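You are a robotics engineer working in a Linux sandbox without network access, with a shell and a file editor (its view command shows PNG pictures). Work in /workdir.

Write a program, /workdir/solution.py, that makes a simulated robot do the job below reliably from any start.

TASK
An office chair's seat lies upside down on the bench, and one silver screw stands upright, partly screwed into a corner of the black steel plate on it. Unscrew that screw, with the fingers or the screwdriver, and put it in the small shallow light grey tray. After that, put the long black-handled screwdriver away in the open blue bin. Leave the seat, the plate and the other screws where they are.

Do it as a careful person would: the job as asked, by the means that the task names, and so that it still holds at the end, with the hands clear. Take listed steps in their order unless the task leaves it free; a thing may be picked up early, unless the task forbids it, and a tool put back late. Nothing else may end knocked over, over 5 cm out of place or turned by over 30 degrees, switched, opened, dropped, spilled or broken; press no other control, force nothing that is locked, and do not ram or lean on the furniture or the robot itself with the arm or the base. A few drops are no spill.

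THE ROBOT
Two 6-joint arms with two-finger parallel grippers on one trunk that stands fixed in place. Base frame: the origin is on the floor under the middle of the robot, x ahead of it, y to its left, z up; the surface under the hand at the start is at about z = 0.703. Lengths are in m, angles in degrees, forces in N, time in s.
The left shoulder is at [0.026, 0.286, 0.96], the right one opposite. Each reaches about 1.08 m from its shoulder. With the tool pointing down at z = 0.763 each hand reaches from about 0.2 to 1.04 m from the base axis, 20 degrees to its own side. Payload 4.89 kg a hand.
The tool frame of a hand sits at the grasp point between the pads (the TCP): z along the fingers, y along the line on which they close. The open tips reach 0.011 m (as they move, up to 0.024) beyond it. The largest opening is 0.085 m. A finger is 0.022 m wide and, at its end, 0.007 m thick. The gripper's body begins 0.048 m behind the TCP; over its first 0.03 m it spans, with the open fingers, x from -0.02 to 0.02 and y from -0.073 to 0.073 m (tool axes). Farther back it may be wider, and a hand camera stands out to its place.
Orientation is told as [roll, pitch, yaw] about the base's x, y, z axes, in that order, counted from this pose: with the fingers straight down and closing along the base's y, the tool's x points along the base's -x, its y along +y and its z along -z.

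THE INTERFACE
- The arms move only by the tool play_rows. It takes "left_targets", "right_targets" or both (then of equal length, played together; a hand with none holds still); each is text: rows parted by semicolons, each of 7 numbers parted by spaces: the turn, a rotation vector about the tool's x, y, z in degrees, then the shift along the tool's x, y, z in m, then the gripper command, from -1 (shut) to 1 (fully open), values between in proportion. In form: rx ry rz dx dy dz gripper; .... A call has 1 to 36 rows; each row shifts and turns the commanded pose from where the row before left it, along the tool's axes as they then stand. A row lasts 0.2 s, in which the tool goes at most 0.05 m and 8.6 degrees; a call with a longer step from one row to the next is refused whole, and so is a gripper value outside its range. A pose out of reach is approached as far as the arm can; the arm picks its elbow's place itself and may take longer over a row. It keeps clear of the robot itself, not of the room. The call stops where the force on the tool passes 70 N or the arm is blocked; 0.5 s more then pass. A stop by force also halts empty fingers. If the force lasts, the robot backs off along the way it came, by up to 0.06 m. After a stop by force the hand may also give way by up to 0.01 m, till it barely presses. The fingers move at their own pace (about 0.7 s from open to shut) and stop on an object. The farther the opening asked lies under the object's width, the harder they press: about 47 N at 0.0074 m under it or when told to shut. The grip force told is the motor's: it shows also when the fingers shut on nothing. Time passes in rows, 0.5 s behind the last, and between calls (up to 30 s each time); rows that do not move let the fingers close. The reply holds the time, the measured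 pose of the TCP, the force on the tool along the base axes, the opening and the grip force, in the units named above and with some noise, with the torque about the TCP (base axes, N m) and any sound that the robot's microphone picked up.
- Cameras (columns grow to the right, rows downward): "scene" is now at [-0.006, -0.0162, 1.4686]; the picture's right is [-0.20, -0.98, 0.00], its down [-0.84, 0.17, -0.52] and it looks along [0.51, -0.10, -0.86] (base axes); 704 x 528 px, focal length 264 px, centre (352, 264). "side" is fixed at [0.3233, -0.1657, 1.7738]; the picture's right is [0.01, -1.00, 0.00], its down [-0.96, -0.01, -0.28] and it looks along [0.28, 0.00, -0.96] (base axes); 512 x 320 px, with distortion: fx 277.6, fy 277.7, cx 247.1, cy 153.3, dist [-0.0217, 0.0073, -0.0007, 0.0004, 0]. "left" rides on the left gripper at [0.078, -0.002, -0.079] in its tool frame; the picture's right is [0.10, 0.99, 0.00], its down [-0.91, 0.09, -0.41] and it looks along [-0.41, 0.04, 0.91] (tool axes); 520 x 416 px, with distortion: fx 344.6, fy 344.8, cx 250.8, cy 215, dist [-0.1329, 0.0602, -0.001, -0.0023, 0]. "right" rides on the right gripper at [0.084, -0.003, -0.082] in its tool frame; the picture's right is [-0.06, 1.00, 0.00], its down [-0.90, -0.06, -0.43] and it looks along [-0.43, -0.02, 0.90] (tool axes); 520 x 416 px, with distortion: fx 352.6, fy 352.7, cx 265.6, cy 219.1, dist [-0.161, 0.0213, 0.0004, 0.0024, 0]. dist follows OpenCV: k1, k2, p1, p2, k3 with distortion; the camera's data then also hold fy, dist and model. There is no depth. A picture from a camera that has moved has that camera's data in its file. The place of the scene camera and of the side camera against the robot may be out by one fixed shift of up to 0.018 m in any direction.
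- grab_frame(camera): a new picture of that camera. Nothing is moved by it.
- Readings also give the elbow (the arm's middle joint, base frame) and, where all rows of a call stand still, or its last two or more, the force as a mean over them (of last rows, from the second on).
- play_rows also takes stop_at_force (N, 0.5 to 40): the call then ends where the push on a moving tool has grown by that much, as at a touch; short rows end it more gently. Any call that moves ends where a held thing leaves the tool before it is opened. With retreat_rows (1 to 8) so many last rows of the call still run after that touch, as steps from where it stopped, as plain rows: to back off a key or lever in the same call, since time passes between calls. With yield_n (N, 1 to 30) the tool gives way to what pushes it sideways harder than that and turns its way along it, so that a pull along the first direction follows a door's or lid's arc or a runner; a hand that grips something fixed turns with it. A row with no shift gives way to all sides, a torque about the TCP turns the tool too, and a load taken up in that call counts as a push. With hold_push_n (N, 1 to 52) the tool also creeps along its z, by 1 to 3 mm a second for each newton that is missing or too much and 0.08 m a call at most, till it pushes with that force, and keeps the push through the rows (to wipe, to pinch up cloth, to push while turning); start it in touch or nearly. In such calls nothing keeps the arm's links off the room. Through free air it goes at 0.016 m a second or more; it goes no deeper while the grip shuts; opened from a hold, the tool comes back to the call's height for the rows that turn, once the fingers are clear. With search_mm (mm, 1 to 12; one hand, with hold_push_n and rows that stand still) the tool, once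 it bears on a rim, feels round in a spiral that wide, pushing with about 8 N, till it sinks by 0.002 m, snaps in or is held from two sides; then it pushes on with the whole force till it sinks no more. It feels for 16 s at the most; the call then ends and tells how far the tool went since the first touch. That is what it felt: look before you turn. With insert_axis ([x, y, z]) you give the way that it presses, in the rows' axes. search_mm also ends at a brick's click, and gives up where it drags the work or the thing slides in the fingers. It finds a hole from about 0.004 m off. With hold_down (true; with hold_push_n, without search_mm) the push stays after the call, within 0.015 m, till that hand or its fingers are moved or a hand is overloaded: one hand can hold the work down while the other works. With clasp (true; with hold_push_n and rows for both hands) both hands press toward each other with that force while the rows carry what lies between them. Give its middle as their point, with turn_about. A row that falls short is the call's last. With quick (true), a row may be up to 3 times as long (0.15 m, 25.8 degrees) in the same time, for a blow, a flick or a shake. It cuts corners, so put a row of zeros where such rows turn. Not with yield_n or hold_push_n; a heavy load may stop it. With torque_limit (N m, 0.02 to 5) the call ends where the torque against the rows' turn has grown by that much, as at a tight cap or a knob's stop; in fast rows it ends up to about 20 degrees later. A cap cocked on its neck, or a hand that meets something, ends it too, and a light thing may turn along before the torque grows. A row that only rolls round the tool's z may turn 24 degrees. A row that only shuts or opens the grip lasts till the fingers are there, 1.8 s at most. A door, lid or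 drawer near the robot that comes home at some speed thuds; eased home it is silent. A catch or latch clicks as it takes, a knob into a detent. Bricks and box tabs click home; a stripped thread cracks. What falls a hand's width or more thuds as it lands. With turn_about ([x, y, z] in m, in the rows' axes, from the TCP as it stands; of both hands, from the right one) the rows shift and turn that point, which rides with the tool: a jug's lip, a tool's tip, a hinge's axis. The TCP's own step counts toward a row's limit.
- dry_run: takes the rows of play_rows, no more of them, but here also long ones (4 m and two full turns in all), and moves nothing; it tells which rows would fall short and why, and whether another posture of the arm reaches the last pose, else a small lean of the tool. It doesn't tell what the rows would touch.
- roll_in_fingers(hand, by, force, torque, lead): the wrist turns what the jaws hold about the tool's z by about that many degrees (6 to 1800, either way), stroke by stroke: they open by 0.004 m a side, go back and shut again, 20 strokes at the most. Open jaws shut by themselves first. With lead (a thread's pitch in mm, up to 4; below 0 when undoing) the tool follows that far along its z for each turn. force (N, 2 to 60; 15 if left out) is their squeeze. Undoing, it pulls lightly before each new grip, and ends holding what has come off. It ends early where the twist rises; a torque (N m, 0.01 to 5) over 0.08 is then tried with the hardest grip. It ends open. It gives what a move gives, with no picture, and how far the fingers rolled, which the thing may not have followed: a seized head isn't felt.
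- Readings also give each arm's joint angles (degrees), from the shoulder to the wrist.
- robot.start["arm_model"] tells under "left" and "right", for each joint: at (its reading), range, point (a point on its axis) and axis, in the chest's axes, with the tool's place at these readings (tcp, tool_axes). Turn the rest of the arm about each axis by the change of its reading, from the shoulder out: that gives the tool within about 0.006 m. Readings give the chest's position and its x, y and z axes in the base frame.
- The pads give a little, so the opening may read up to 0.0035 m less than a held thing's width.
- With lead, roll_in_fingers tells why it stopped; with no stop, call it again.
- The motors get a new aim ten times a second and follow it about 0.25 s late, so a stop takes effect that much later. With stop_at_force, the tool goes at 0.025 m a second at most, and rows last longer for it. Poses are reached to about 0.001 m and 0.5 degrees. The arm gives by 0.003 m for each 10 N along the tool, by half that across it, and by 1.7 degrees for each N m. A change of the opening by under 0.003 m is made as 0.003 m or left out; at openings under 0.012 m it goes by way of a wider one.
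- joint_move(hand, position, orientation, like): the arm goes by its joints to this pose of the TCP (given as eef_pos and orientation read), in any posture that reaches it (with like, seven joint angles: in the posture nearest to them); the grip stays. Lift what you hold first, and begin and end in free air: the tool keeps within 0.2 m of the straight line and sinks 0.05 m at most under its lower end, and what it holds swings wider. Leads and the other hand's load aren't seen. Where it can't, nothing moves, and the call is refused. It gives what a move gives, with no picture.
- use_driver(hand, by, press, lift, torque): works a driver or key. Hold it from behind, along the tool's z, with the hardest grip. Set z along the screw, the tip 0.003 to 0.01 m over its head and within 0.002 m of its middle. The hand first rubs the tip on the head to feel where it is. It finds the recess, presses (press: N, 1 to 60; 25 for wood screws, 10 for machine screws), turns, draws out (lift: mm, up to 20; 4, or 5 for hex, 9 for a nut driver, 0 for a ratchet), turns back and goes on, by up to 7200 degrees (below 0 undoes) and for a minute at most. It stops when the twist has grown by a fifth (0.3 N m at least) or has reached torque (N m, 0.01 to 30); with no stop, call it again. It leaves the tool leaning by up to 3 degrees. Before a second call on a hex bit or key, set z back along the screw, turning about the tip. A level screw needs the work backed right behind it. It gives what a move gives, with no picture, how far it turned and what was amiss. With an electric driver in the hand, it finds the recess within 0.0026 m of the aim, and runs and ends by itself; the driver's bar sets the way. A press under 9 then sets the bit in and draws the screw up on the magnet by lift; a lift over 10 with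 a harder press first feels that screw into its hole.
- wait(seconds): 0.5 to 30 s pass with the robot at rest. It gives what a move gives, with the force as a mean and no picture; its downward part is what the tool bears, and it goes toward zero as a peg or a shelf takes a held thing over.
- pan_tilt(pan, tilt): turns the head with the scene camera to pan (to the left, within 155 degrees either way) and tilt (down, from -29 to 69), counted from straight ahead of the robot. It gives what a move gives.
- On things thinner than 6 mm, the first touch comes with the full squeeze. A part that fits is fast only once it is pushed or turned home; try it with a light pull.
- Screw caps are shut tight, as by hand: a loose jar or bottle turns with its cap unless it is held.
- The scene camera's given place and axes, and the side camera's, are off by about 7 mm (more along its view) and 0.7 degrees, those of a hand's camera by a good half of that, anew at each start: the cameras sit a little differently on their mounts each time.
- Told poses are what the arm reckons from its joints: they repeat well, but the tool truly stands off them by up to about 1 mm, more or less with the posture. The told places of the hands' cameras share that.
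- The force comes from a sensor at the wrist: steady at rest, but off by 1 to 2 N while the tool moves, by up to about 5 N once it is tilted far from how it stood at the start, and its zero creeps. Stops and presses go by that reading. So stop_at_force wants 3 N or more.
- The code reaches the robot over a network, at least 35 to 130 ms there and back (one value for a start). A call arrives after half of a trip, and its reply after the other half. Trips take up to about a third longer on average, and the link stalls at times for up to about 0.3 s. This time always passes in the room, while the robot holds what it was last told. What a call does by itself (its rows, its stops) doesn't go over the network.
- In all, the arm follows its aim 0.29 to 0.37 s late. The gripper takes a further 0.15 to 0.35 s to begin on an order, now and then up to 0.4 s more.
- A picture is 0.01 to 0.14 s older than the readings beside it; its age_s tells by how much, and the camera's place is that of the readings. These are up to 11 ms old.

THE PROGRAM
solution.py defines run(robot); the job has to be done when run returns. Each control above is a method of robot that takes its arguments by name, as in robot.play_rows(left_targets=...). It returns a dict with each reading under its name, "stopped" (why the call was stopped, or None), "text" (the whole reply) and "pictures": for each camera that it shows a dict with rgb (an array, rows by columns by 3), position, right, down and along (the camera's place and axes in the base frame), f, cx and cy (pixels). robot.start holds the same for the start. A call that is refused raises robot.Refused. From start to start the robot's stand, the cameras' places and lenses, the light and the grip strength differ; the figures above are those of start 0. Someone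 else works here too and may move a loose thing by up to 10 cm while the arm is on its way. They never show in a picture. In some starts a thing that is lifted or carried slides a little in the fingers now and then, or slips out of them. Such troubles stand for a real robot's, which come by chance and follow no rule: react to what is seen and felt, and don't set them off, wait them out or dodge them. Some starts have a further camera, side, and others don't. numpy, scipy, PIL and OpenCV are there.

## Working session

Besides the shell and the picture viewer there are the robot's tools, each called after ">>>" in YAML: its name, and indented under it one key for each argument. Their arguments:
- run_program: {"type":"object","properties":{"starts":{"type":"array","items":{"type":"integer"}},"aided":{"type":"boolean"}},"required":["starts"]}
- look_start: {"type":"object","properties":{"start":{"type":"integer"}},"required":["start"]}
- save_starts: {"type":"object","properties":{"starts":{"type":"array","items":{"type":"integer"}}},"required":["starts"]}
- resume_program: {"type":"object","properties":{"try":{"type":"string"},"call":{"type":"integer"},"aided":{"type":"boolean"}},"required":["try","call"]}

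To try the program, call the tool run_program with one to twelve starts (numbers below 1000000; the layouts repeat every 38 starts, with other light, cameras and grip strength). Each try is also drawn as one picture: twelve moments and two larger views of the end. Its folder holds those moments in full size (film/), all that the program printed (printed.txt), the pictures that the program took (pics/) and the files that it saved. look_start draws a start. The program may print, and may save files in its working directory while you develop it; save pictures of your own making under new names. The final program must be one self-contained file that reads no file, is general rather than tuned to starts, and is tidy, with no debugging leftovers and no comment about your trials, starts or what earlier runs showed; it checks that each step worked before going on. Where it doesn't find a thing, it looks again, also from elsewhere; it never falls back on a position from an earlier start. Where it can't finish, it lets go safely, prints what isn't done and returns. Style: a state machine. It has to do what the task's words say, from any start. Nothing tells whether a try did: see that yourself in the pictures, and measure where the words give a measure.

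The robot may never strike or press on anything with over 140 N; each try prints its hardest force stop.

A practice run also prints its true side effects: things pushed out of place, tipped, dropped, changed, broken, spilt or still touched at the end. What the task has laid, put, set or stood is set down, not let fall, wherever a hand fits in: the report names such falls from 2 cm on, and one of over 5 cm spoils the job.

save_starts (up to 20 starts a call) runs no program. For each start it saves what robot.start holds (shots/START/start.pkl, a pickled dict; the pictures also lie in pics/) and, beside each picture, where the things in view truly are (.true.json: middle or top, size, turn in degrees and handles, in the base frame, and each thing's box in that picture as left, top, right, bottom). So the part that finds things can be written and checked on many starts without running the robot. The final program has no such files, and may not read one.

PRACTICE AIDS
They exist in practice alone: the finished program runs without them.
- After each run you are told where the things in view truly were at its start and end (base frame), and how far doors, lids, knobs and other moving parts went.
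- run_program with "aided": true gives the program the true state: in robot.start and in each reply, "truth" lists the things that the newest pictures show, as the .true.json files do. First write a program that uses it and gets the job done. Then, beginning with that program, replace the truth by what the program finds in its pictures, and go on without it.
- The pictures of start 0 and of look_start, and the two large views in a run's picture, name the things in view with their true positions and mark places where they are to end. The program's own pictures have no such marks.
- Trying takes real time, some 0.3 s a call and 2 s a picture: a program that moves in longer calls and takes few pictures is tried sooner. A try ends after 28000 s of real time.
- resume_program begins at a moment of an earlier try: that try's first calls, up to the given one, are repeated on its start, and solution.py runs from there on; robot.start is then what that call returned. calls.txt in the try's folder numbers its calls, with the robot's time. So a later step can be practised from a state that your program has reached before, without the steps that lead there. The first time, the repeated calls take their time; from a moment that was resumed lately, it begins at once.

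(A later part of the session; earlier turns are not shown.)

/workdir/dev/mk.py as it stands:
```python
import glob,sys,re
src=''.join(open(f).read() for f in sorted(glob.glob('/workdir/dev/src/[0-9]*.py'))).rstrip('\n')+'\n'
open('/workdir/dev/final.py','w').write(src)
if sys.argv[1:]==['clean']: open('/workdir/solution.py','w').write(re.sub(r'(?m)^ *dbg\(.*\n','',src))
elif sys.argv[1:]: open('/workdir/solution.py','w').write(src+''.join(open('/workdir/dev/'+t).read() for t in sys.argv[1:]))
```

```bash
cd /workdir/dev; cat src/60_job.py
```

```text
# ---------------------------------------------------------------- the job

# Where the left camera looks to survey the bench (x, y, distance, yaw, lean); the right one mirrors it.
SURVEY = ((0.86, 0.30, 0.48, -15, 10), (0.88, 0.12, 0.48, 15, 10), (0.89, 0.22, 0.44, 35, 8), (0.86, 0.16, 0.44, 65, 5),
          (0.80, -0.05, 0.46, 30, 0), (0.70, -0.20, 0.50, -25, 0), (0.55, -0.10, 0.52, 20, -10),
          (0.52, 0.08, 0.52, -30, -10))
TRIES = 5
STROKE = 76
DRIVER_NECK = 0.005


class Job:
    """The state machine. Each state is a method that checks its own result and returns the next state."""

    def __init__(self, robot):
        self.robot = robot
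        self.arm, self.idle_arm = Arm(robot, "left"), Arm(robot, "right")
        self.left_to_do = ["unscrew the screw", "put the screw in the tray", "put the screwdriver in the bin"]
        self.visits = Counter()
        self.bench = self.seat = self.tray = self.bin = None
        self.first_survey = []
        self.candidates = []
        self.head = self.diagonal = None
        self.mechanism = np.zeros((0, 4))
        self.tray_covered = None
        self.driver = self.driver_in_hand = None
        self.refuge = self.after_slip = None

    def run(self):
        state = self.survey
        while state:
            self.visits[state] += 1
            if self.visits[state] > TRIES:
                break
            dbg(self, state.__name__)
            try:
                state = state()
            except Slipped:
                dbg(self, "SLIPPED")
                state = self.after_slip
            except (Hindered, self.robot.Refused):
                dbg(self, "HINDERED")
                continue
        self.withdraw()
        print("Not done: " + "; ".join(self.left_to_do) if self.left_to_do else "The job is done.")

    # -------- helpers

    @property
    def cruise(self):
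        return (BENCH_ABOUT if self.bench is None else self.bench) + 0.23

    def look(self, poses):
        views = []
        for pose in poses:
            self.arm.travel(pose, self.cruise)
            if not self.arm.load:
                self.arm.set_jaws(FULL_OPENING)
            views.append(self.arm.picture())
        self.arm.camera.calibrate()
        return views

    def look_over_bench(self, sideways=0.0):
        mirror = self.arm.mirror
        return self.look(self.arm.viewpoint(np.array([x, mirror * (y + sideways), BENCH_ABOUT + 0.06]),
                                            distance, mirror * yaw, lean) for x, y, distance, yaw, lean in SURVEY)

    def obstacles(self, floor, target=None):
        """Posts for all that is known to stand above this floor, apart from the target (balls)."""
        cloud = self.arm.camera.cloud
        cloud = cloud[(cloud[:, 2] > floor + 0.01) & (cloud[:, 2] < self.seat + 0.06)]
        cloud = cloud[cKDTree(cloud).query(cloud, k=[4])[0][:, 0] < 0.02]
        if target is not None:
            cloud = cloud[cKDTree(target[:, :2]).query(cloud[:, :2])[0] > 0.028]
        boxes = [rim_posts(box) for box in (self.tray, self.bin) if box]
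        return np.vstack([np.c_[cloud, np.zeros(len(cloud))], self.mechanism, *boxes])

    def room(self, pose, opening, posts):
        wrist = np.c_[self.arm.wrist(pose), np.full(3, 0.06)]
        return clearance(np.vstack([placed(hand_balls(opening), pose), wrist]), posts)

    def free_viewpoints(self, target, distance, yaws):
        """A view of the target for each yaw, moved back as far as it takes to keep the hand clear of the seat's column."""
        for yaw in yaws:
            poses = (self.arm.viewpoint(target, distance + back, yaw, lean) for back in (0, 0.08, 0.16) for lean in (0, 20))
            yield from itertools.islice((pose for pose in poses if self.room(pose, FULL_OPENING, self.mechanism) > 0.02), 1)

    def grasp_pose(self, point, depth, yaw, opening, posts):
        """The roomiest reachable pose that has the point this deep between the fingers, closing across the yaw."""
        def merit(pose):
            tilt = np.degrees(np.arccos(min(1, -pose[1][2, 2])))
            return min(self.room(pose, opening, posts), 0.008) - 1e-4 * tilt - 1e-5 * abs(yaw_of(-pose[1][:, 0]))

        yaws = [turned for turned in nearest_half_turn(yaw) + np.array([0, -180, 180]) if abs(turned) < 120]
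        attitudes = itertools.starmap(attitude, itertools.product(yaws, (0, -15, 15, 30), (0, -10, 10, -20, 20)))
        return max((self.arm.within_reach((point - depth * axes[:, 2], axes), point) for axes in attitudes), key=merit)

    def locate_tray(self):
        """Looks for the tray where it last was, then from farther off, then all over. Returns the view of it."""
        for distance, yaw in ((0.3, -20), (0.45, 15), (0.3, 15), (None, None), (0.3, -40)):
            if distance:
                views = self.look([self.arm.viewpoint(self.tray.top, distance, yaw * self.arm.mirror)])
            else:
                views = self.look_over_bench()
            tray = find_tray(views, self.tray.top, 0.22 if distance else 0.5, self.bench)
            self.tray = tray or self.tray
            dbg(self, "tray", tray)
            if tray and distance == 0.3:
                return views[0]
        return None

    def views_into_bin(self):
        """Three pictures from over the bin's opening, from where its rim is its outline."""
        poses = []
        for along, across, yaw in ((-0.06, 0.04, 0), (0.05, 0.035, 20), (0, -0.04, -20)):
            eye = self.bin.top + turn(self.bin.yaw * UP) @ [along, across, 0.31]
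            axes = attitude(self.bin.yaw + yaw, -22 - np.degrees(along / 0.31))
            poses.append(self.arm.within_reach((eye - axes @ [0.08, 0, -0.08], axes), eye))
        return self.look(poses)

    def fit_bin(self, views, spread, searches):
        return fit_box(views, blueness, self.bin, spread, searches, (1 - BIN_LIP) * (self.bin.top[2] - self.bench))

    def park(self, arm):
        arm.travel((np.array([0.42, 0.58 * arm.mirror, 1.12]), attitude(-45 * arm.mirror, 10)), self.cruise)

    def withdraw(self):
        """Sets down whatever is still held, near where it came from, and lifts the hand clear."""
        arm = self.arm
        with contextlib.suppress(Slipped, Hindered, self.robot.Refused):
            if arm.load:
                arm.travel(raised(self.refuge, 0.04), self.cruise)
                arm.feel(raised(self.refuge, -0.03), force=4)
        with contextlib.suppress(Hindered, self.robot.Refused):
            arm.release()
            arm.move(arm.within_reach(raised(arm.aim, max(0, self.cruise - arm.height))), careful=True)

    # -------- states: the screw

    def survey(self):
        """Finds the levels of bench and seat, the tray, the bin and what may be the upright screw."""
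        self.park(self.idle_arm)
        views = self.look_over_bench((0, -0.08, 0.08, -0.16, 0.16)[self.visits[self.survey] - 1])
        self.first_survey = self.first_survey or views
        camera = self.arm.camera
        self.bench = densest_level(camera.cloud, BENCH_ABOUT - 0.04, BENCH_ABOUT + 0.04)
        self.seat = self.bench and densest_level(camera.cloud, self.bench + 0.03, self.bench + 0.15)
        if not self.seat:
            return self.survey
        self.tray = find_tray(views, BENCH_MIDDLE, 0.5, self.bench) or self.tray
        self.bin = find_bin(views, BENCH_MIDDLE, 0.5, self.bench) or self.bin
        found = find_upright_screws(camera.views, camera.cloud, self.seat)
        self.candidates = [head for score, head in found if score > 1.3][:2]
        dbg(self, "found", found[:2], self.tray, self.bin, self.bench, self.seat)
        return self.locate_screw if self.candidates and self.tray and self.bin else self.survey

    def locate_screw(self):
        """Confirms a candidate from close by and measures its head."""
        if not self.candidates:
            return self.survey
        arm, head = self.arm, self.candidates.pop(0)
        diagonal = plate_diagonal(arm.camera.views, head, self.seat)
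        arm.travel(arm.viewpoint(head, 0.36, diagonal - 20, 10), self.cruise)
        arm.set_jaws(0.022)
        views = []
        for yaw, lean, distance in ((-20, 0, 0.15), (0, 20, 0.065), (30, 0, 0.065), (-35, 0, 0.065)):
            axes = attitude(diagonal + yaw, lean)
            arm.move(arm.within_reach((head - distance * axes[:, 2], axes), head), careful=True)
            views.append(arm.picture())
            diagonal = plate_diagonal(views, head, self.seat)
        arm.camera.calibrate()
        self.head, seen = fit_screw_head(views, head)
        dbg(self, "head", self.head, seen, diagonal)
        if seen < 0.55:
            return self.locate_screw
        self.diagonal = diagonal
        # The knob stands on the corner's diagonal, and the gas column farther on to one side of it.
        self.mechanism = np.array([(*self.head + reach * heading(diagonal + yaw) + rise * UP, 0.03)
                                   for reach, yaw, rise in ((0.072, 0, 0.095), (0.147, -25, 0.45), (0.147, 25, 0.45))])
        self.refuge = self.head - 0.07 * heading(diagonal - 35) + 0.02 * UP, attitude(diagonal, 15)
        return self.unscrew

    def unscrew(self):
        """Turns the head stroke by stroke between the fingertips until a light pull lifts the screw."""
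        arm = self.arm

        def at_head(side):
            return arm.within_reach((self.head + 0.0175 * UP, attitude(self.diagonal + side * STROKE / 2)), self.head)

        arm.move(raised(at_head(-1), 0.02), careful=True)
        blocked = arm.feel(at_head(-1), force=5, stride=0.005)
        for stroke in range(0 if blocked else 50):
            arm.set_jaws(0.010 if stroke < 20 else 0.0)
            if abs(arm.opening - 2 * HEAD_RADIUS) > 0.0025:
                break
            position, axes = at_head(1)
            arm.feel((np.r_[position[:2], arm.height + THREAD_PITCH * STROKE / 360], axes))
            dbg(self, " turned", arm.opening, arm.reading[arm.side + "_ft_force"])
            before = arm.height
            arm.feel(raised(arm.aim, 0.003))
            if arm.height - before > 0.002 and arm.grips():
                return self.lift_screw(self.head + 0.003 * UP, self.head - (SCREW_LENGTH - 0.003 - HEAD_DOME) * UP)
            arm.feel(raised(arm.aim, -0.003))
            arm.set_jaws(0.022)
            if stroke < 20:
                self.head = self.head + THREAD_PITCH * STROKE / 360 * UP
            arm.feel(at_head(-1))
        arm.set_jaws(0.022)
        arm.move(raised(arm.aim, 0.04))
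        self.candidates = [self.head]
        return self.locate_screw

    def lift_screw(self, head, tip):
        arm = self.arm
        ends = np.array([(*head, HEAD_RADIUS), (*tip + 0.003 * unit(head - tip), 0.003)])
        arm.load, self.after_slip = [placed(ends, inverse(arm.pose))], self.check_screw
        if arm.feel(raised(arm.aim, 0.03), force=8, stride=0.005):
            arm.release()
            return self.locate_screw
        self.left_to_do = self.left_to_do[-2:]
        return self.lay_screw

    def laying_pose(self, grid, covered):
        """The pose that stands the screw on the tray's floor so that it comes to lie farthest from everything else."""
        arm, options = self.arm, []
        free = (~covered & (depth_inside(self.tray, grid) > 0.008)).astype(np.uint8)
        space = 0.001 * cv2.distanceTransform(free, cv2.DIST_L2, 5)
        posts = np.vstack([self.mechanism, rim_posts(self.bin), rim_posts(self.tray)])
        upright = abs(unit(arm.load[0][1, :3] - arm.load[0][0, :3])[2]) > 0.7
        for yaw, lean in itertools.product(self.tray.yaw + np.arange(-60, 61, 15), (25, 18) if upright else (0,)):
            axes = attitude(yaw, lean)
            axes = arm.within_reach((self.tray.top + 0.04 * UP, axes))[1]
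            screw = placed(arm.load[0], (np.zeros(3), axes))
            balls = np.vstack([screw, placed(hand_balls(arm.opening + 0.008), (np.zeros(3), axes))])
            undersides = balls[:, 2] - balls[:, 3]
            lying = screw[1, :3] + np.outer(np.linspace(0, SCREW_LENGTH, 5), heading(yaw_of(screw[0] - screw[1])))
            footprint = np.vstack([lying, balls[undersides < undersides.min() + 0.008, :3]]) - lying[2]
            shifts = np.round(footprint @ turn(self.tray.yaw * UP) / -0.001).astype(int)[:, :2]
            score = np.min([np.roll(space, shift, (1, 0)) for shift in shifts], axis=0)
            score -= 0.05 * np.linalg.norm((grid - self.tray.top)[..., :2], axis=-1)
            cell = np.unravel_index(score.argmax(), score.shape)
            pose = np.r_[(grid[cell] - lying[2])[:2], self.tray.top[2] - TRAY_DEPTH - undersides.min()], axes
            tilt = np.degrees(np.arccos(min(1, -axes[2, 2])))
            merit = score[cell] + min(self.room(pose, arm.opening, posts), 0.005) - 2e-4 * abs(tilt - 25 * upright)
            options.append((merit, pose))
        dbg(self, "laying", max(options, key=lambda option: option[0])[0], covered.sum())
        return max(options, key=lambda option: option[0])[1]

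    def lay_screw(self):
        """Lowers the screw until it touches the tray's floor, and lets it lie down there."""
        arm = self.arm
        view = self.locate_tray()
        if not view:
            return self.lay_screw
        grid, self.tray_covered = tray_contents(view, self.tray)
        pose = self.laying_pose(grid, self.tray_covered)
        arm.travel(raised(pose, 0.025), pose[0][2] + 0.1)
        now, seen = fit_box([arm.picture()], whiteness, self.tray, (0.02, 0.02, 0.002, 10, 0.001, 0.001), (0.012, 0.005))
        dbg(self, "hover", now.top - self.tray.top, seen)
        if seen < 0.5 or np.linalg.norm(now.top - self.tray.top) > 0.007:
            return self.lay_screw
        arm.move(raised(pose, 0.012), careful=True)
        for _ in range(3):
            if not arm.feel(raised(pose, -0.008), force=3, stride=0.001) or arm.height < pose[0][2] + 0.004:
                break
        dbg(self, "touch", arm.height - pose[0][2], arm.reading[arm.side + "_orientation"])
        arm.release()
        arm.feel(raised(arm.aim, 0.04), force=8)
        return self.check_screw

    def check_screw(self):
        """Checks that the tray holds one more screw than before."""
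        view = self.locate_tray()
        if not view:
            return self.check_screw
        covered = tray_contents(view, self.tray)[1]
        if self.tray_covered is not None:
            new = covered & ~cv2.dilate(self.tray_covered.astype(np.uint8), np.ones((5, 5), np.uint8)).astype(bool)
            dbg(self, "new", new.sum(), covered.sum())
            if new.sum() > 70:
                self.left_to_do = self.left_to_do[-1:]
                return self.measure_bin
        return self.recover_screw

    def recover_screw(self):
        """Finds the fallen screw by what has changed on the bench, and picks it up by its head."""
        arm = self.arm
        pairs = list(zip(self.first_survey, self.look_over_bench()))
        for score, place in find_fallen_screws(pairs, (self.bench, self.seat))[:3]:
            ends = fit_lying_screw(self.look(self.free_viewpoints(place, 0.26, (60, -50, 5))), place)
            dbg(self, "fallen", score, place, ends)
            if ends:
                break
        else:
            return self.recover_screw
        head, tip = ends
        if depth_inside(self.tray, head) > 0:
            self.left_to_do = self.left_to_do[-1:]
            return self.measure_bin
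        posts = self.obstacles(head[2] - 0.004, np.array(ends))
        pose = self.grasp_pose(head + 0.004 * unit(tip - head), FINGERTIP - 0.003, yaw_of(tip - head), 0.03, posts)
        arm.set_jaws(0.03)
        arm.travel(raised(pose, 0.05), self.cruise)
        arm.move(raised(pose, 0.012), careful=True)
        if arm.feel(raised(pose, -0.008), force=4, stride=0.001):
            arm.move(raised(arm.aim, 0.0025))
        arm.set_jaws(0.003)
        dbg(self, "regrip", arm.opening, arm.height - pose[0][2], arm.reading[arm.side + "_orientation"])
        if not arm.grips():
            return self.recover_screw
        self.refuge = pose
        return self.lift_screw(head, tip)

    # -------- states: the screwdriver

    def measure_bin(self):
        """Measures the bin's rim, since hand and screwdriver only just fit in."""
        views = self.views_into_bin()
        expected = self.bin
        rough = find_bin(views, expected.top, 0.28, self.bench)
        self.bin = rough or find_bin(self.look_over_bench(), BENCH_MIDDLE, 0.5, self.bench) or expected
        if not rough or np.linalg.norm((rough.top - expected.top)[:2]) > 0.02:
            dbg(self, "bin moved", rough)
            return self.measure_bin
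        self.bin = self.fit_bin(views, (0.03, 0.03, 0.02, 15, 0.03, 0.03), (0.025, 0.01))[0]
        self.bin, seen = self.fit_bin(views, (0.03, 0.03, 0.02, 15, 0.03, 0.03), (0.004,))
        dbg(self, "bin", self.bin, seen)
        if seen < 0.8:
            return self.measure_bin
        return self.stow_driver if self.arm.load else self.search_driver

    def search_driver(self):
        """Finds the screwdriver roughly: at first in the pictures at hand, later by looking over the bench anew."""
        views = self.look_over_bench() if self.driver else self.first_survey
        matches = [find_driver(views, centre, half, floor)
                   for centre, half, floor in ((self.head, 0.3, self.seat), (BENCH_MIDDLE, 0.45, self.bench))]
        dbg(self, "search", matches)
        self.driver = max(matches, key=lambda match: match[0])
        return self.grasp_driver

    def grasp_driver(self):
        """Takes the screwdriver by its neck, where the hand stays narrow enough for the bin."""
        arm = self.arm
        _, middle, yaw = self.driver
        floor = middle[2] - DRIVER_REST
        views = self.look(self.free_viewpoints(middle, 0.31, nearest_half_turn(yaw) + np.array([-30, 40, 0])))
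        score, middle, yaw = find_driver(views, middle, 0.22, floor)
        dbg(self, "driver", score, middle, yaw)
        if score < 0.3:
            return self.search_driver
        self.driver = score, middle, yaw
        lying = middle, turn(yaw * UP)
        posts = self.obstacles(floor, placed(DRIVER_BALLS, lying))
        pose = self.grasp_pose(middle + DRIVER_NECK * heading(yaw), 0.015, yaw, 0.04, posts)
        arm.set_jaws(0.04)
        arm.travel(arm.within_reach(raised(pose, 0.07)), self.cruise)
        score, now, yaw_now = find_driver([arm.picture()], middle, 0.2, floor)
        dbg(self, "hover", score, now - middle, yaw_now - yaw)
        if np.linalg.norm(now - middle) > 0.008 or heading(yaw) @ heading(yaw_now) < 0.99:
            return self.grasp_driver
        if arm.feel(raised(pose, 0.03), pose, force=5):
            arm.move(raised(arm.aim, 0.002))
            if arm.height > pose[0][2] + 0.007:
                return self.grasp_driver
        arm.set_jaws(0.0)
        dbg(self, "grip", arm.opening, arm.pose[0] - pose[0], arm.reading[arm.side + "_orientation"])
        if not 0.012 < arm.opening < 0.025:
            arm.set_jaws(0.045)
            return self.grasp_driver
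        position, axes = arm.pose
        self.driver_in_hand = (middle - position) @ axes * [1, 0, 1], axes.T @ lying[1]
        balls = placed(DRIVER_BALLS + [0, 0, 0, 0.002], self.driver_in_hand)
        arm.load, self.refuge, self.after_slip = [balls[:3], balls[2:]], pose, self.check_driver
        arm.feel(raised(arm.aim, 0.03), force=10)
        return self.stow_driver

    def stow_driver(self):
        """Lowers the screwdriver until it lies on the bin's floor, and leaves the way it came."""
        arm = self.arm
        path = plan_insertion(self.bin, self.bench, self.driver_in_hand, arm.opening)
        arm.travel(arm.within_reach(raised(path[0], 0.06)), self.cruise + 0.03)
        now, seen = self.fit_bin([arm.picture()], (0.02, 0.02, 1e-4, 10, 1e-4, 1e-4), (0.012, 0.004))
        dbg(self, "hover", now.top - self.bin.top, now.yaw - self.bin.yaw, seen)
        if seen < 0.7 or np.linalg.norm(now.top - self.bin.top) > 0.004 or abs(now.yaw - self.bin.yaw) > 2:
            return self.measure_bin
        path.append(raised(path[-1], -0.012))
        resting = path[-1][0][2] + 0.006

        def onward():
            return [pose for pose in path if pose[0][2] < arm.height - 0.002]

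        def way_out():
            return [pose for pose in path[::-1] if pose[0][2] > arm.height + 0.004]

        arm.feel(*path, force=4)
        dbg(self, "first touch", arm.height - resting)
        if 0.004 < arm.height - resting < 0.07:
            # A handle that has sagged in the fingers lands first; a firmer push levels it.
            arm.feel(*onward(), force=14, stride=0.003)
            dbg(self, "second touch", arm.height - resting)
        if arm.height - resting > (0.015 if self.visits[self.stow_driver] < 3 else 0.035):
            arm.feel(*way_out(), force=10)
            return self.measure_bin
        arm.release()
        for force in (6, 12):
            if not arm.feel(*way_out(), force=force):
                break
        return self.check_driver

    def check_driver(self):
        """Checks that the screwdriver lies on the bin's floor."""
        views = self.views_into_bin()
        self.bin = find_bin(views, self.bin.top, 0.28, self.bench) or self.bin
        grid = plane(np.r_[self.bin.top[:2], self.bench + 0.02], 0.15, 0.002)
        blue = fused([blueness(view.colours(grid)) for view in views], 0.5)[depth_inside(self.bin, grid) > 0.012]
        dbg(self, "in bin", np.sum(blue < 0.4 * np.nanmedian(blue)) * 0.002 ** 2)
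        if np.sum(blue < 0.4 * np.nanmedian(blue)) * 0.002 ** 2 < 0.001:
            return self.measure_bin
        self.left_to_do = []
        return None


def run(robot):
    Job(robot).run()
```

```bash
cd /workdir/dev; python mk.py rec.py; python -c "import ast;ast.parse(open('/workdir/solution.py').read())"; ls ../runs | tail -3
```

```text
009_start161
009_start162
009_start163
```

>>> run_program:
  starts: [164,165]
  aided: true

```text
start 164: the program ran to its end; ended at 239 s after 131 calls; force stops 0; side effects: none; picture: runs/010_start164/film.png
truly, at the start (base frame, m): long cross-head screwdriver middle [0.902, 0.029, 0.787], turned -177.0 degrees; blue parts bin middle [0.428, -0.1, 0.765], turned -89.0 degrees; mobile phone middle [0.6, 0.253, 0.703], turned -160.0 degrees; tilt tension knob middle [0.929, 0.132, 0.858], turned to 0.0 degrees (shut 0.0, open 720.0); machine screw middle [0.89, 0.073, 0.784], turned -79.0 degrees; castor wheel middle [0.616, -0.415, 0.741], turned to -0.0 degrees (shut 0.0, open 360.0); gas lift outer tube middle [1.016, 0.148, 1.09], slid to -0.0 (shut 0.0, open 0.1); chair castor middle [0.625, -0.397, 0.723], turned -35.0 degrees; castor wheel middle [0.722, -0.423, 0.741], turned to -0.0 degrees (shut 0.0, open 360.0); castor wheel middle [0.616, -0.417, 0.708], turned to 0.1 degrees (shut 0.0, open 360.0); gas lift middle [1.016, 0.148, 0.908], turned -95.0 degrees; chair castor middle [0.718, -0.403, 0.723], turned 5.0 degrees; sponge middle [0.522, -0.487, 0.715]
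truly, at the end (base frame, m): long cross-head screwdriver middle [0.431, -0.096, 0.716], turned -148.0 degrees; blue parts bin middle [0.428, -0.1, 0.765], turned -89.0 degrees; machine screw middle [0.657, -0.243, 0.708], turned -52.0 degrees; scrubbing brush middle [0.477, -0.673, 0.741], turned -106.0 degrees; machine screw middle [0.687, -0.237, 0.708], turned -150.0 degrees; machine screw middle [0.694, -0.204, 0.708], turned -169.0 degrees; screw tray middle [0.692, -0.236, 0.71], turned -111.0 degrees; machine screw middle [0.686, -0.266, 0.708], turned -50.0 degrees; machine screw middle [0.717, -0.227, 0.708], turned -15.0 degrees; castor wheel middle [0.616, -0.415, 0.741], turned to -0.0 degrees (shut 0.0, open 360.0); chair castor middle [0.625, -0.397, 0.723], turned -35.0 degrees; sponge middle [0.522, -0.487, 0.715]; castor wheel middle [0.616, -0.417, 0.708], turned to 0.1 degrees (shut 0.0, open 360.0); castor wheel middle [0.533, -0.874, 0.802], turned to 0.0 degrees (shut 0.0, open 360.0)
truly, parts that move: tilt tension knob turns from 0 (shut) to 720 (open) degrees: 0 at the start, 0 to 0 on the way, 0 at the end; castor wheel turns from 0 (shut) to 360 (open) degrees: -0 at the start, -0 to -0 on the way, -0 at the end; gas lift outer tube slides from 0 (shut) to 100 (open) mm: -0 at the start, -0 to -0 on the way, -0 at the end; castor wheel turns from 0 (shut) to 360 (open) degrees: -0 at the start, -0 to -0 on the way, -0 at the end; castor wheel turns from 0 (shut) to 360 (open) degrees: 0.1 at the start, 0.1 to 0.1 on the way, 0.1 at the end; castor wheel turns from 0 (shut) to 360 (open) degrees: 0 at the start, 0 to 0 on the way, 0 at the end; tilt housing turns from 0 (shut) to 10 (open) degrees: -0 at the start, -0 to -0 on the way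, -0 at the end; seat height lever turns from 0 (shut) to 9 (open) degrees: -0 at the start, -0 to -0 on the way, -0 at the end
The job is done.

start 165: the program ran to its end; ended at 235 s after 131 calls; force stops 0; side effects: none; picture: runs/010_start165/film.png
truly, at the start (base frame, m): 
truly, at the end (base frame, m): long cross-head screwdriver middle [0.489, -0.015, 0.712], turned -161.0 degrees; blue parts bin middle [0.486, -0.019, 0.755], turned -99.0 degrees; machine screw middle [0.733, -0.085, 0.704], turned -40.0 degrees; castor wheel middle [0.701, -0.273, 0.737], turned to -0.0 degrees (shut 0.0, open 360.0); chair castor middle [0.707, -0.253, 0.719], turned -25.0 degrees; machine screw middle [0.758, -0.079, 0.704], turned -48.0 degrees; machine screw middle [0.761, -0.039, 0.704], turned -157.0 degrees; machine screw middle [0.767, -0.101, 0.704], turned -37.0 degrees; screw tray middle [0.766, -0.071, 0.706], turned -98.0 degrees; castor wheel middle [0.701, -0.275, 0.704], turned to 0.1 degrees (shut 0.0, open 360.0); machine screw middle [0.788, -0.057, 0.704], turned -2.0 degrees; scrubbing brush middle [0.612, -0.517, 0.737], turned -75.0 degrees; castor wheel middle [0.807, -0.262, 0.737], turned to -0.0 degrees (shut 0.0, open 360.0); chair castor middle [0.799, -0.242, 0.719], turned 15.0 degrees
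truly, parts that move: gas lift outer tube slides from 0 (shut) to 100 (open) mm: -0 at the start, -0 to -0 on the way, -0 at the end; tilt tension knob turns from 0 (shut) to 720 (open) degrees: 0 at the start, 0 to 0 on the way, 0 at the end; tilt housing turns from 0 (shut) to 10 (open) degrees: -0 at the start, -0 to -0 on the way, -0 at the end; seat height lever turns from 0 (shut) to 9 (open) degrees: -0 at the start, -0 to -0 on the way, -0 at the end; castor wheel turns from 0 (shut) to 360 (open) degrees: -0 at the start, -0 to -0 on the way, -0 at the end; castor wheel turns from 0 (shut) to 360 (open) degrees: -0 at the start, -0 to -0 on the way, -0 at the end; castor wheel turns from 0 (shut) to 360 (open) degrees: 0.1 at the start, 0.1 to 0.1 on the way, 0.1 at the end; castor wheel turns from 0 (shut) to 360 (open) degrees: 0.1 at the start, 0.1 to 0.1 on the way, 0.1 at the end
The job is done.
```

```bash
cd /workdir; cat runs/010_start164/out.txt; cat runs/010_start165/out.txt | grep -v turned
```

```text
[0 0s] survey
[17 20s] found [((1.8304328), ([0.8876, 0.0727, 0.7982])), ((1.1801081), ([0.7481, 0.3022, 0.7902]))] Box(top=([ 0.6919, -0.2365,  0.7213]), yaw=(-20.905174440713374), length=(0.10286204022819756), width=(0.1323070384603957)) Box(top=([ 0.428 , -0.104 ,  0.8136]), yaw=0.0, length=(0.2200000000000002), width=(0.16800000000000015)) 0.7011 0.7762
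[17 20s] locate_screw
[27 42s] head [0.8894 0.0718 0.7966] 0.8403 54.2382
[27 42s] unscrew
[31 50s]  turned 0.0137 [-0.7, 0.4, 0.2]
[37 61s]  turned 0.0137 [0.1, 0.0, -0.2]
[43 72s]  turned 0.0133 [0.0, 0.5, 0.1]
[49 83s]  turned 0.0133 [0.1, 0.3, 0.1]
[55 94s]  turned 0.0137 [0.2, -0.1, 0.0]
[61 105s]  turned 0.0137 [0.1, 0.1, -0.2]
[67 116s]  turned 0.0133 [0.7, 0.0, 0.1]
[73 127s]  turned 0.0133 [-0.3, 0.4, -0.3]
[79 137s]  turned 0.0137 [0.3, 0.4, -0.1]
[85 148s]  turned 0.0133 [0.2, -0.1, -0.1]
[87 152s] lay_screw
[89 156s] tray Box(top=([ 0.6904, -0.2362,  0.7232]), yaw=(-20.939438638881974), length=(0.10048849048868226), width=(0.1299312183096864))
[89 156s] laying 0.0186 919
[91 159s] hover [ 0.0007  0.0005 -0.0024] 1.0000
  stop 93 stopped in row 18 (left hand): the force on the tool changed by as much as was asked; the  3
[94 166s] touch -0.0029 [0.0, -25.2, -51.1]
[96 170s] check_screw
[99 175s] tray Box(top=([ 0.6903, -0.2361,  0.7232]), yaw=(-20.887667919762578), length=(0.10039122475957286), width=(0.12978427269711182))
[99 175s] new 222 1142
[99 175s] measure_bin
[105 182s] bin Box(top=([ 0.4288, -0.1   ,  0.8305]), yaw=(0.7787411885710034), length=(0.2185277753776937), width=(0.15169835582918106)) 1.0000
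[105 182s] search_driver
[105 182s] search [((0.43868778767895616), ([0.8994, 0.0273, 0.7902]), (-177.5)), ((0.3382749865920873), ([ 0.3044, -0.065 ,  0.7151]), (95.0))]
[105 182s] grasp_driver
[111 193s] driver 0.5819 [0.9014 0.0278 0.7902] -177.5000
[114 197s] hover 0.5498 [0.001 0.    0.   ] 0.0000
[116 203s] grip 0.0196 [0.0002 0.     0.0007] [0.3, -3.8, 1.8]
[117 206s] stow_driver
[119 210s] hover [-0.0004  0.0004  0.    ] 0.1662 0.9355
  stop 120 stopped in row 15 (left hand): the force on the tool changed by as much as was asked; the  4
[121 221s] first touch -0.0008
[123 229s] check_driver
[130 237s] in bin 0.0031
The job is done.
[0 0s] survey
[17 19s] found [((1.9190077), ([0.8815, 0.2554, 0.7921])), ((0.9767493), ([0.8095, 0.4159, 0.7841]))] Box(top=([ 0.7661, -0.0711,  0.7154]), yaw=(-8.37620787693969), length=(0.10418348737440533), width=(0.1336876033774965)) Box(top=([ 0.4883, -0.0191,  0.8078]), yaw=-8.615646362304688, length=(0.22950183105468772), width=(0.1542395935058595)) 0.6953 0.7700
[17 19s] locate_screw
[27 41s] head [0.8841 0.2555 0.7925] 0.8681 64.1686
[27 41s] unscrew
[87 148s] lay_screw
[89 153s] tray Box(top=([ 0.7657, -0.0709,  0.7176]), yaw=(-8.356924384617432), length=(0.10159201333519673), width=(0.13140324604982073))
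[89 153s] laying 0.0186 775
[91 157s] hover [ 0.001   0.0008 -0.0015] 1.0000
  stop 93 stopped in row 16 (left hand): the force on the tool changed by as much as was asked; the  3
[94 163s] touch -0.0009 [0.0, -25.0, 52.0]
[96 167s] check_screw
[99 173s] tray Box(top=([ 0.7655, -0.0708,  0.7176]), yaw=(-8.400053065960147), length=(0.10171176678676415), width=(0.13115077458798627))
[99 173s] new 180 886
[99 173s] measure_bin
[105 179s] bin Box(top=([ 0.4866, -0.0191,  0.8145]), yaw=(-8.87202161548396), length=(0.22588760342022166), width=(0.1454775101574377)) 1.0000
[105 179s] search_driver
[105 179s] search [((0.4551415458598058), ([0.8661, 0.183 , 0.784 ]), (-177.5)), ((0.33031087220526684), ([ 0.7047, -0.1281,  0.7093]), (-101.0))]
[105 179s] grasp_driver
[111 190s] driver 0.5575 [0.9001 0.1845 0.784 ] -176.5000
[114 194s] hover 0.6225 [-0.0009  0.0001  0.    ] 0.0000
[116 200s] grip 0.0195 [-0.0001 -0.0001  0.0002] [0.3, 0.0, 3.4]
[117 202s] stow_driver
[119 207s] hover [ 0.0001 -0.0003 -0.    ] 0.2895 1.0000
  stop 120 stopped in row 15 (left hand): the force on the tool changed by as much as was asked; the  4
[121 218s] first touch -0.0001
[123 226s] check_driver
MOVED long cross-head screwdriver [0.487, -0.016, 0.915] [0.489, -0.015, 0.712] 227.7 [0.4961, 0.02, 1.0317] 124
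[130 234s] in bin 0.0029
The job is done.
```

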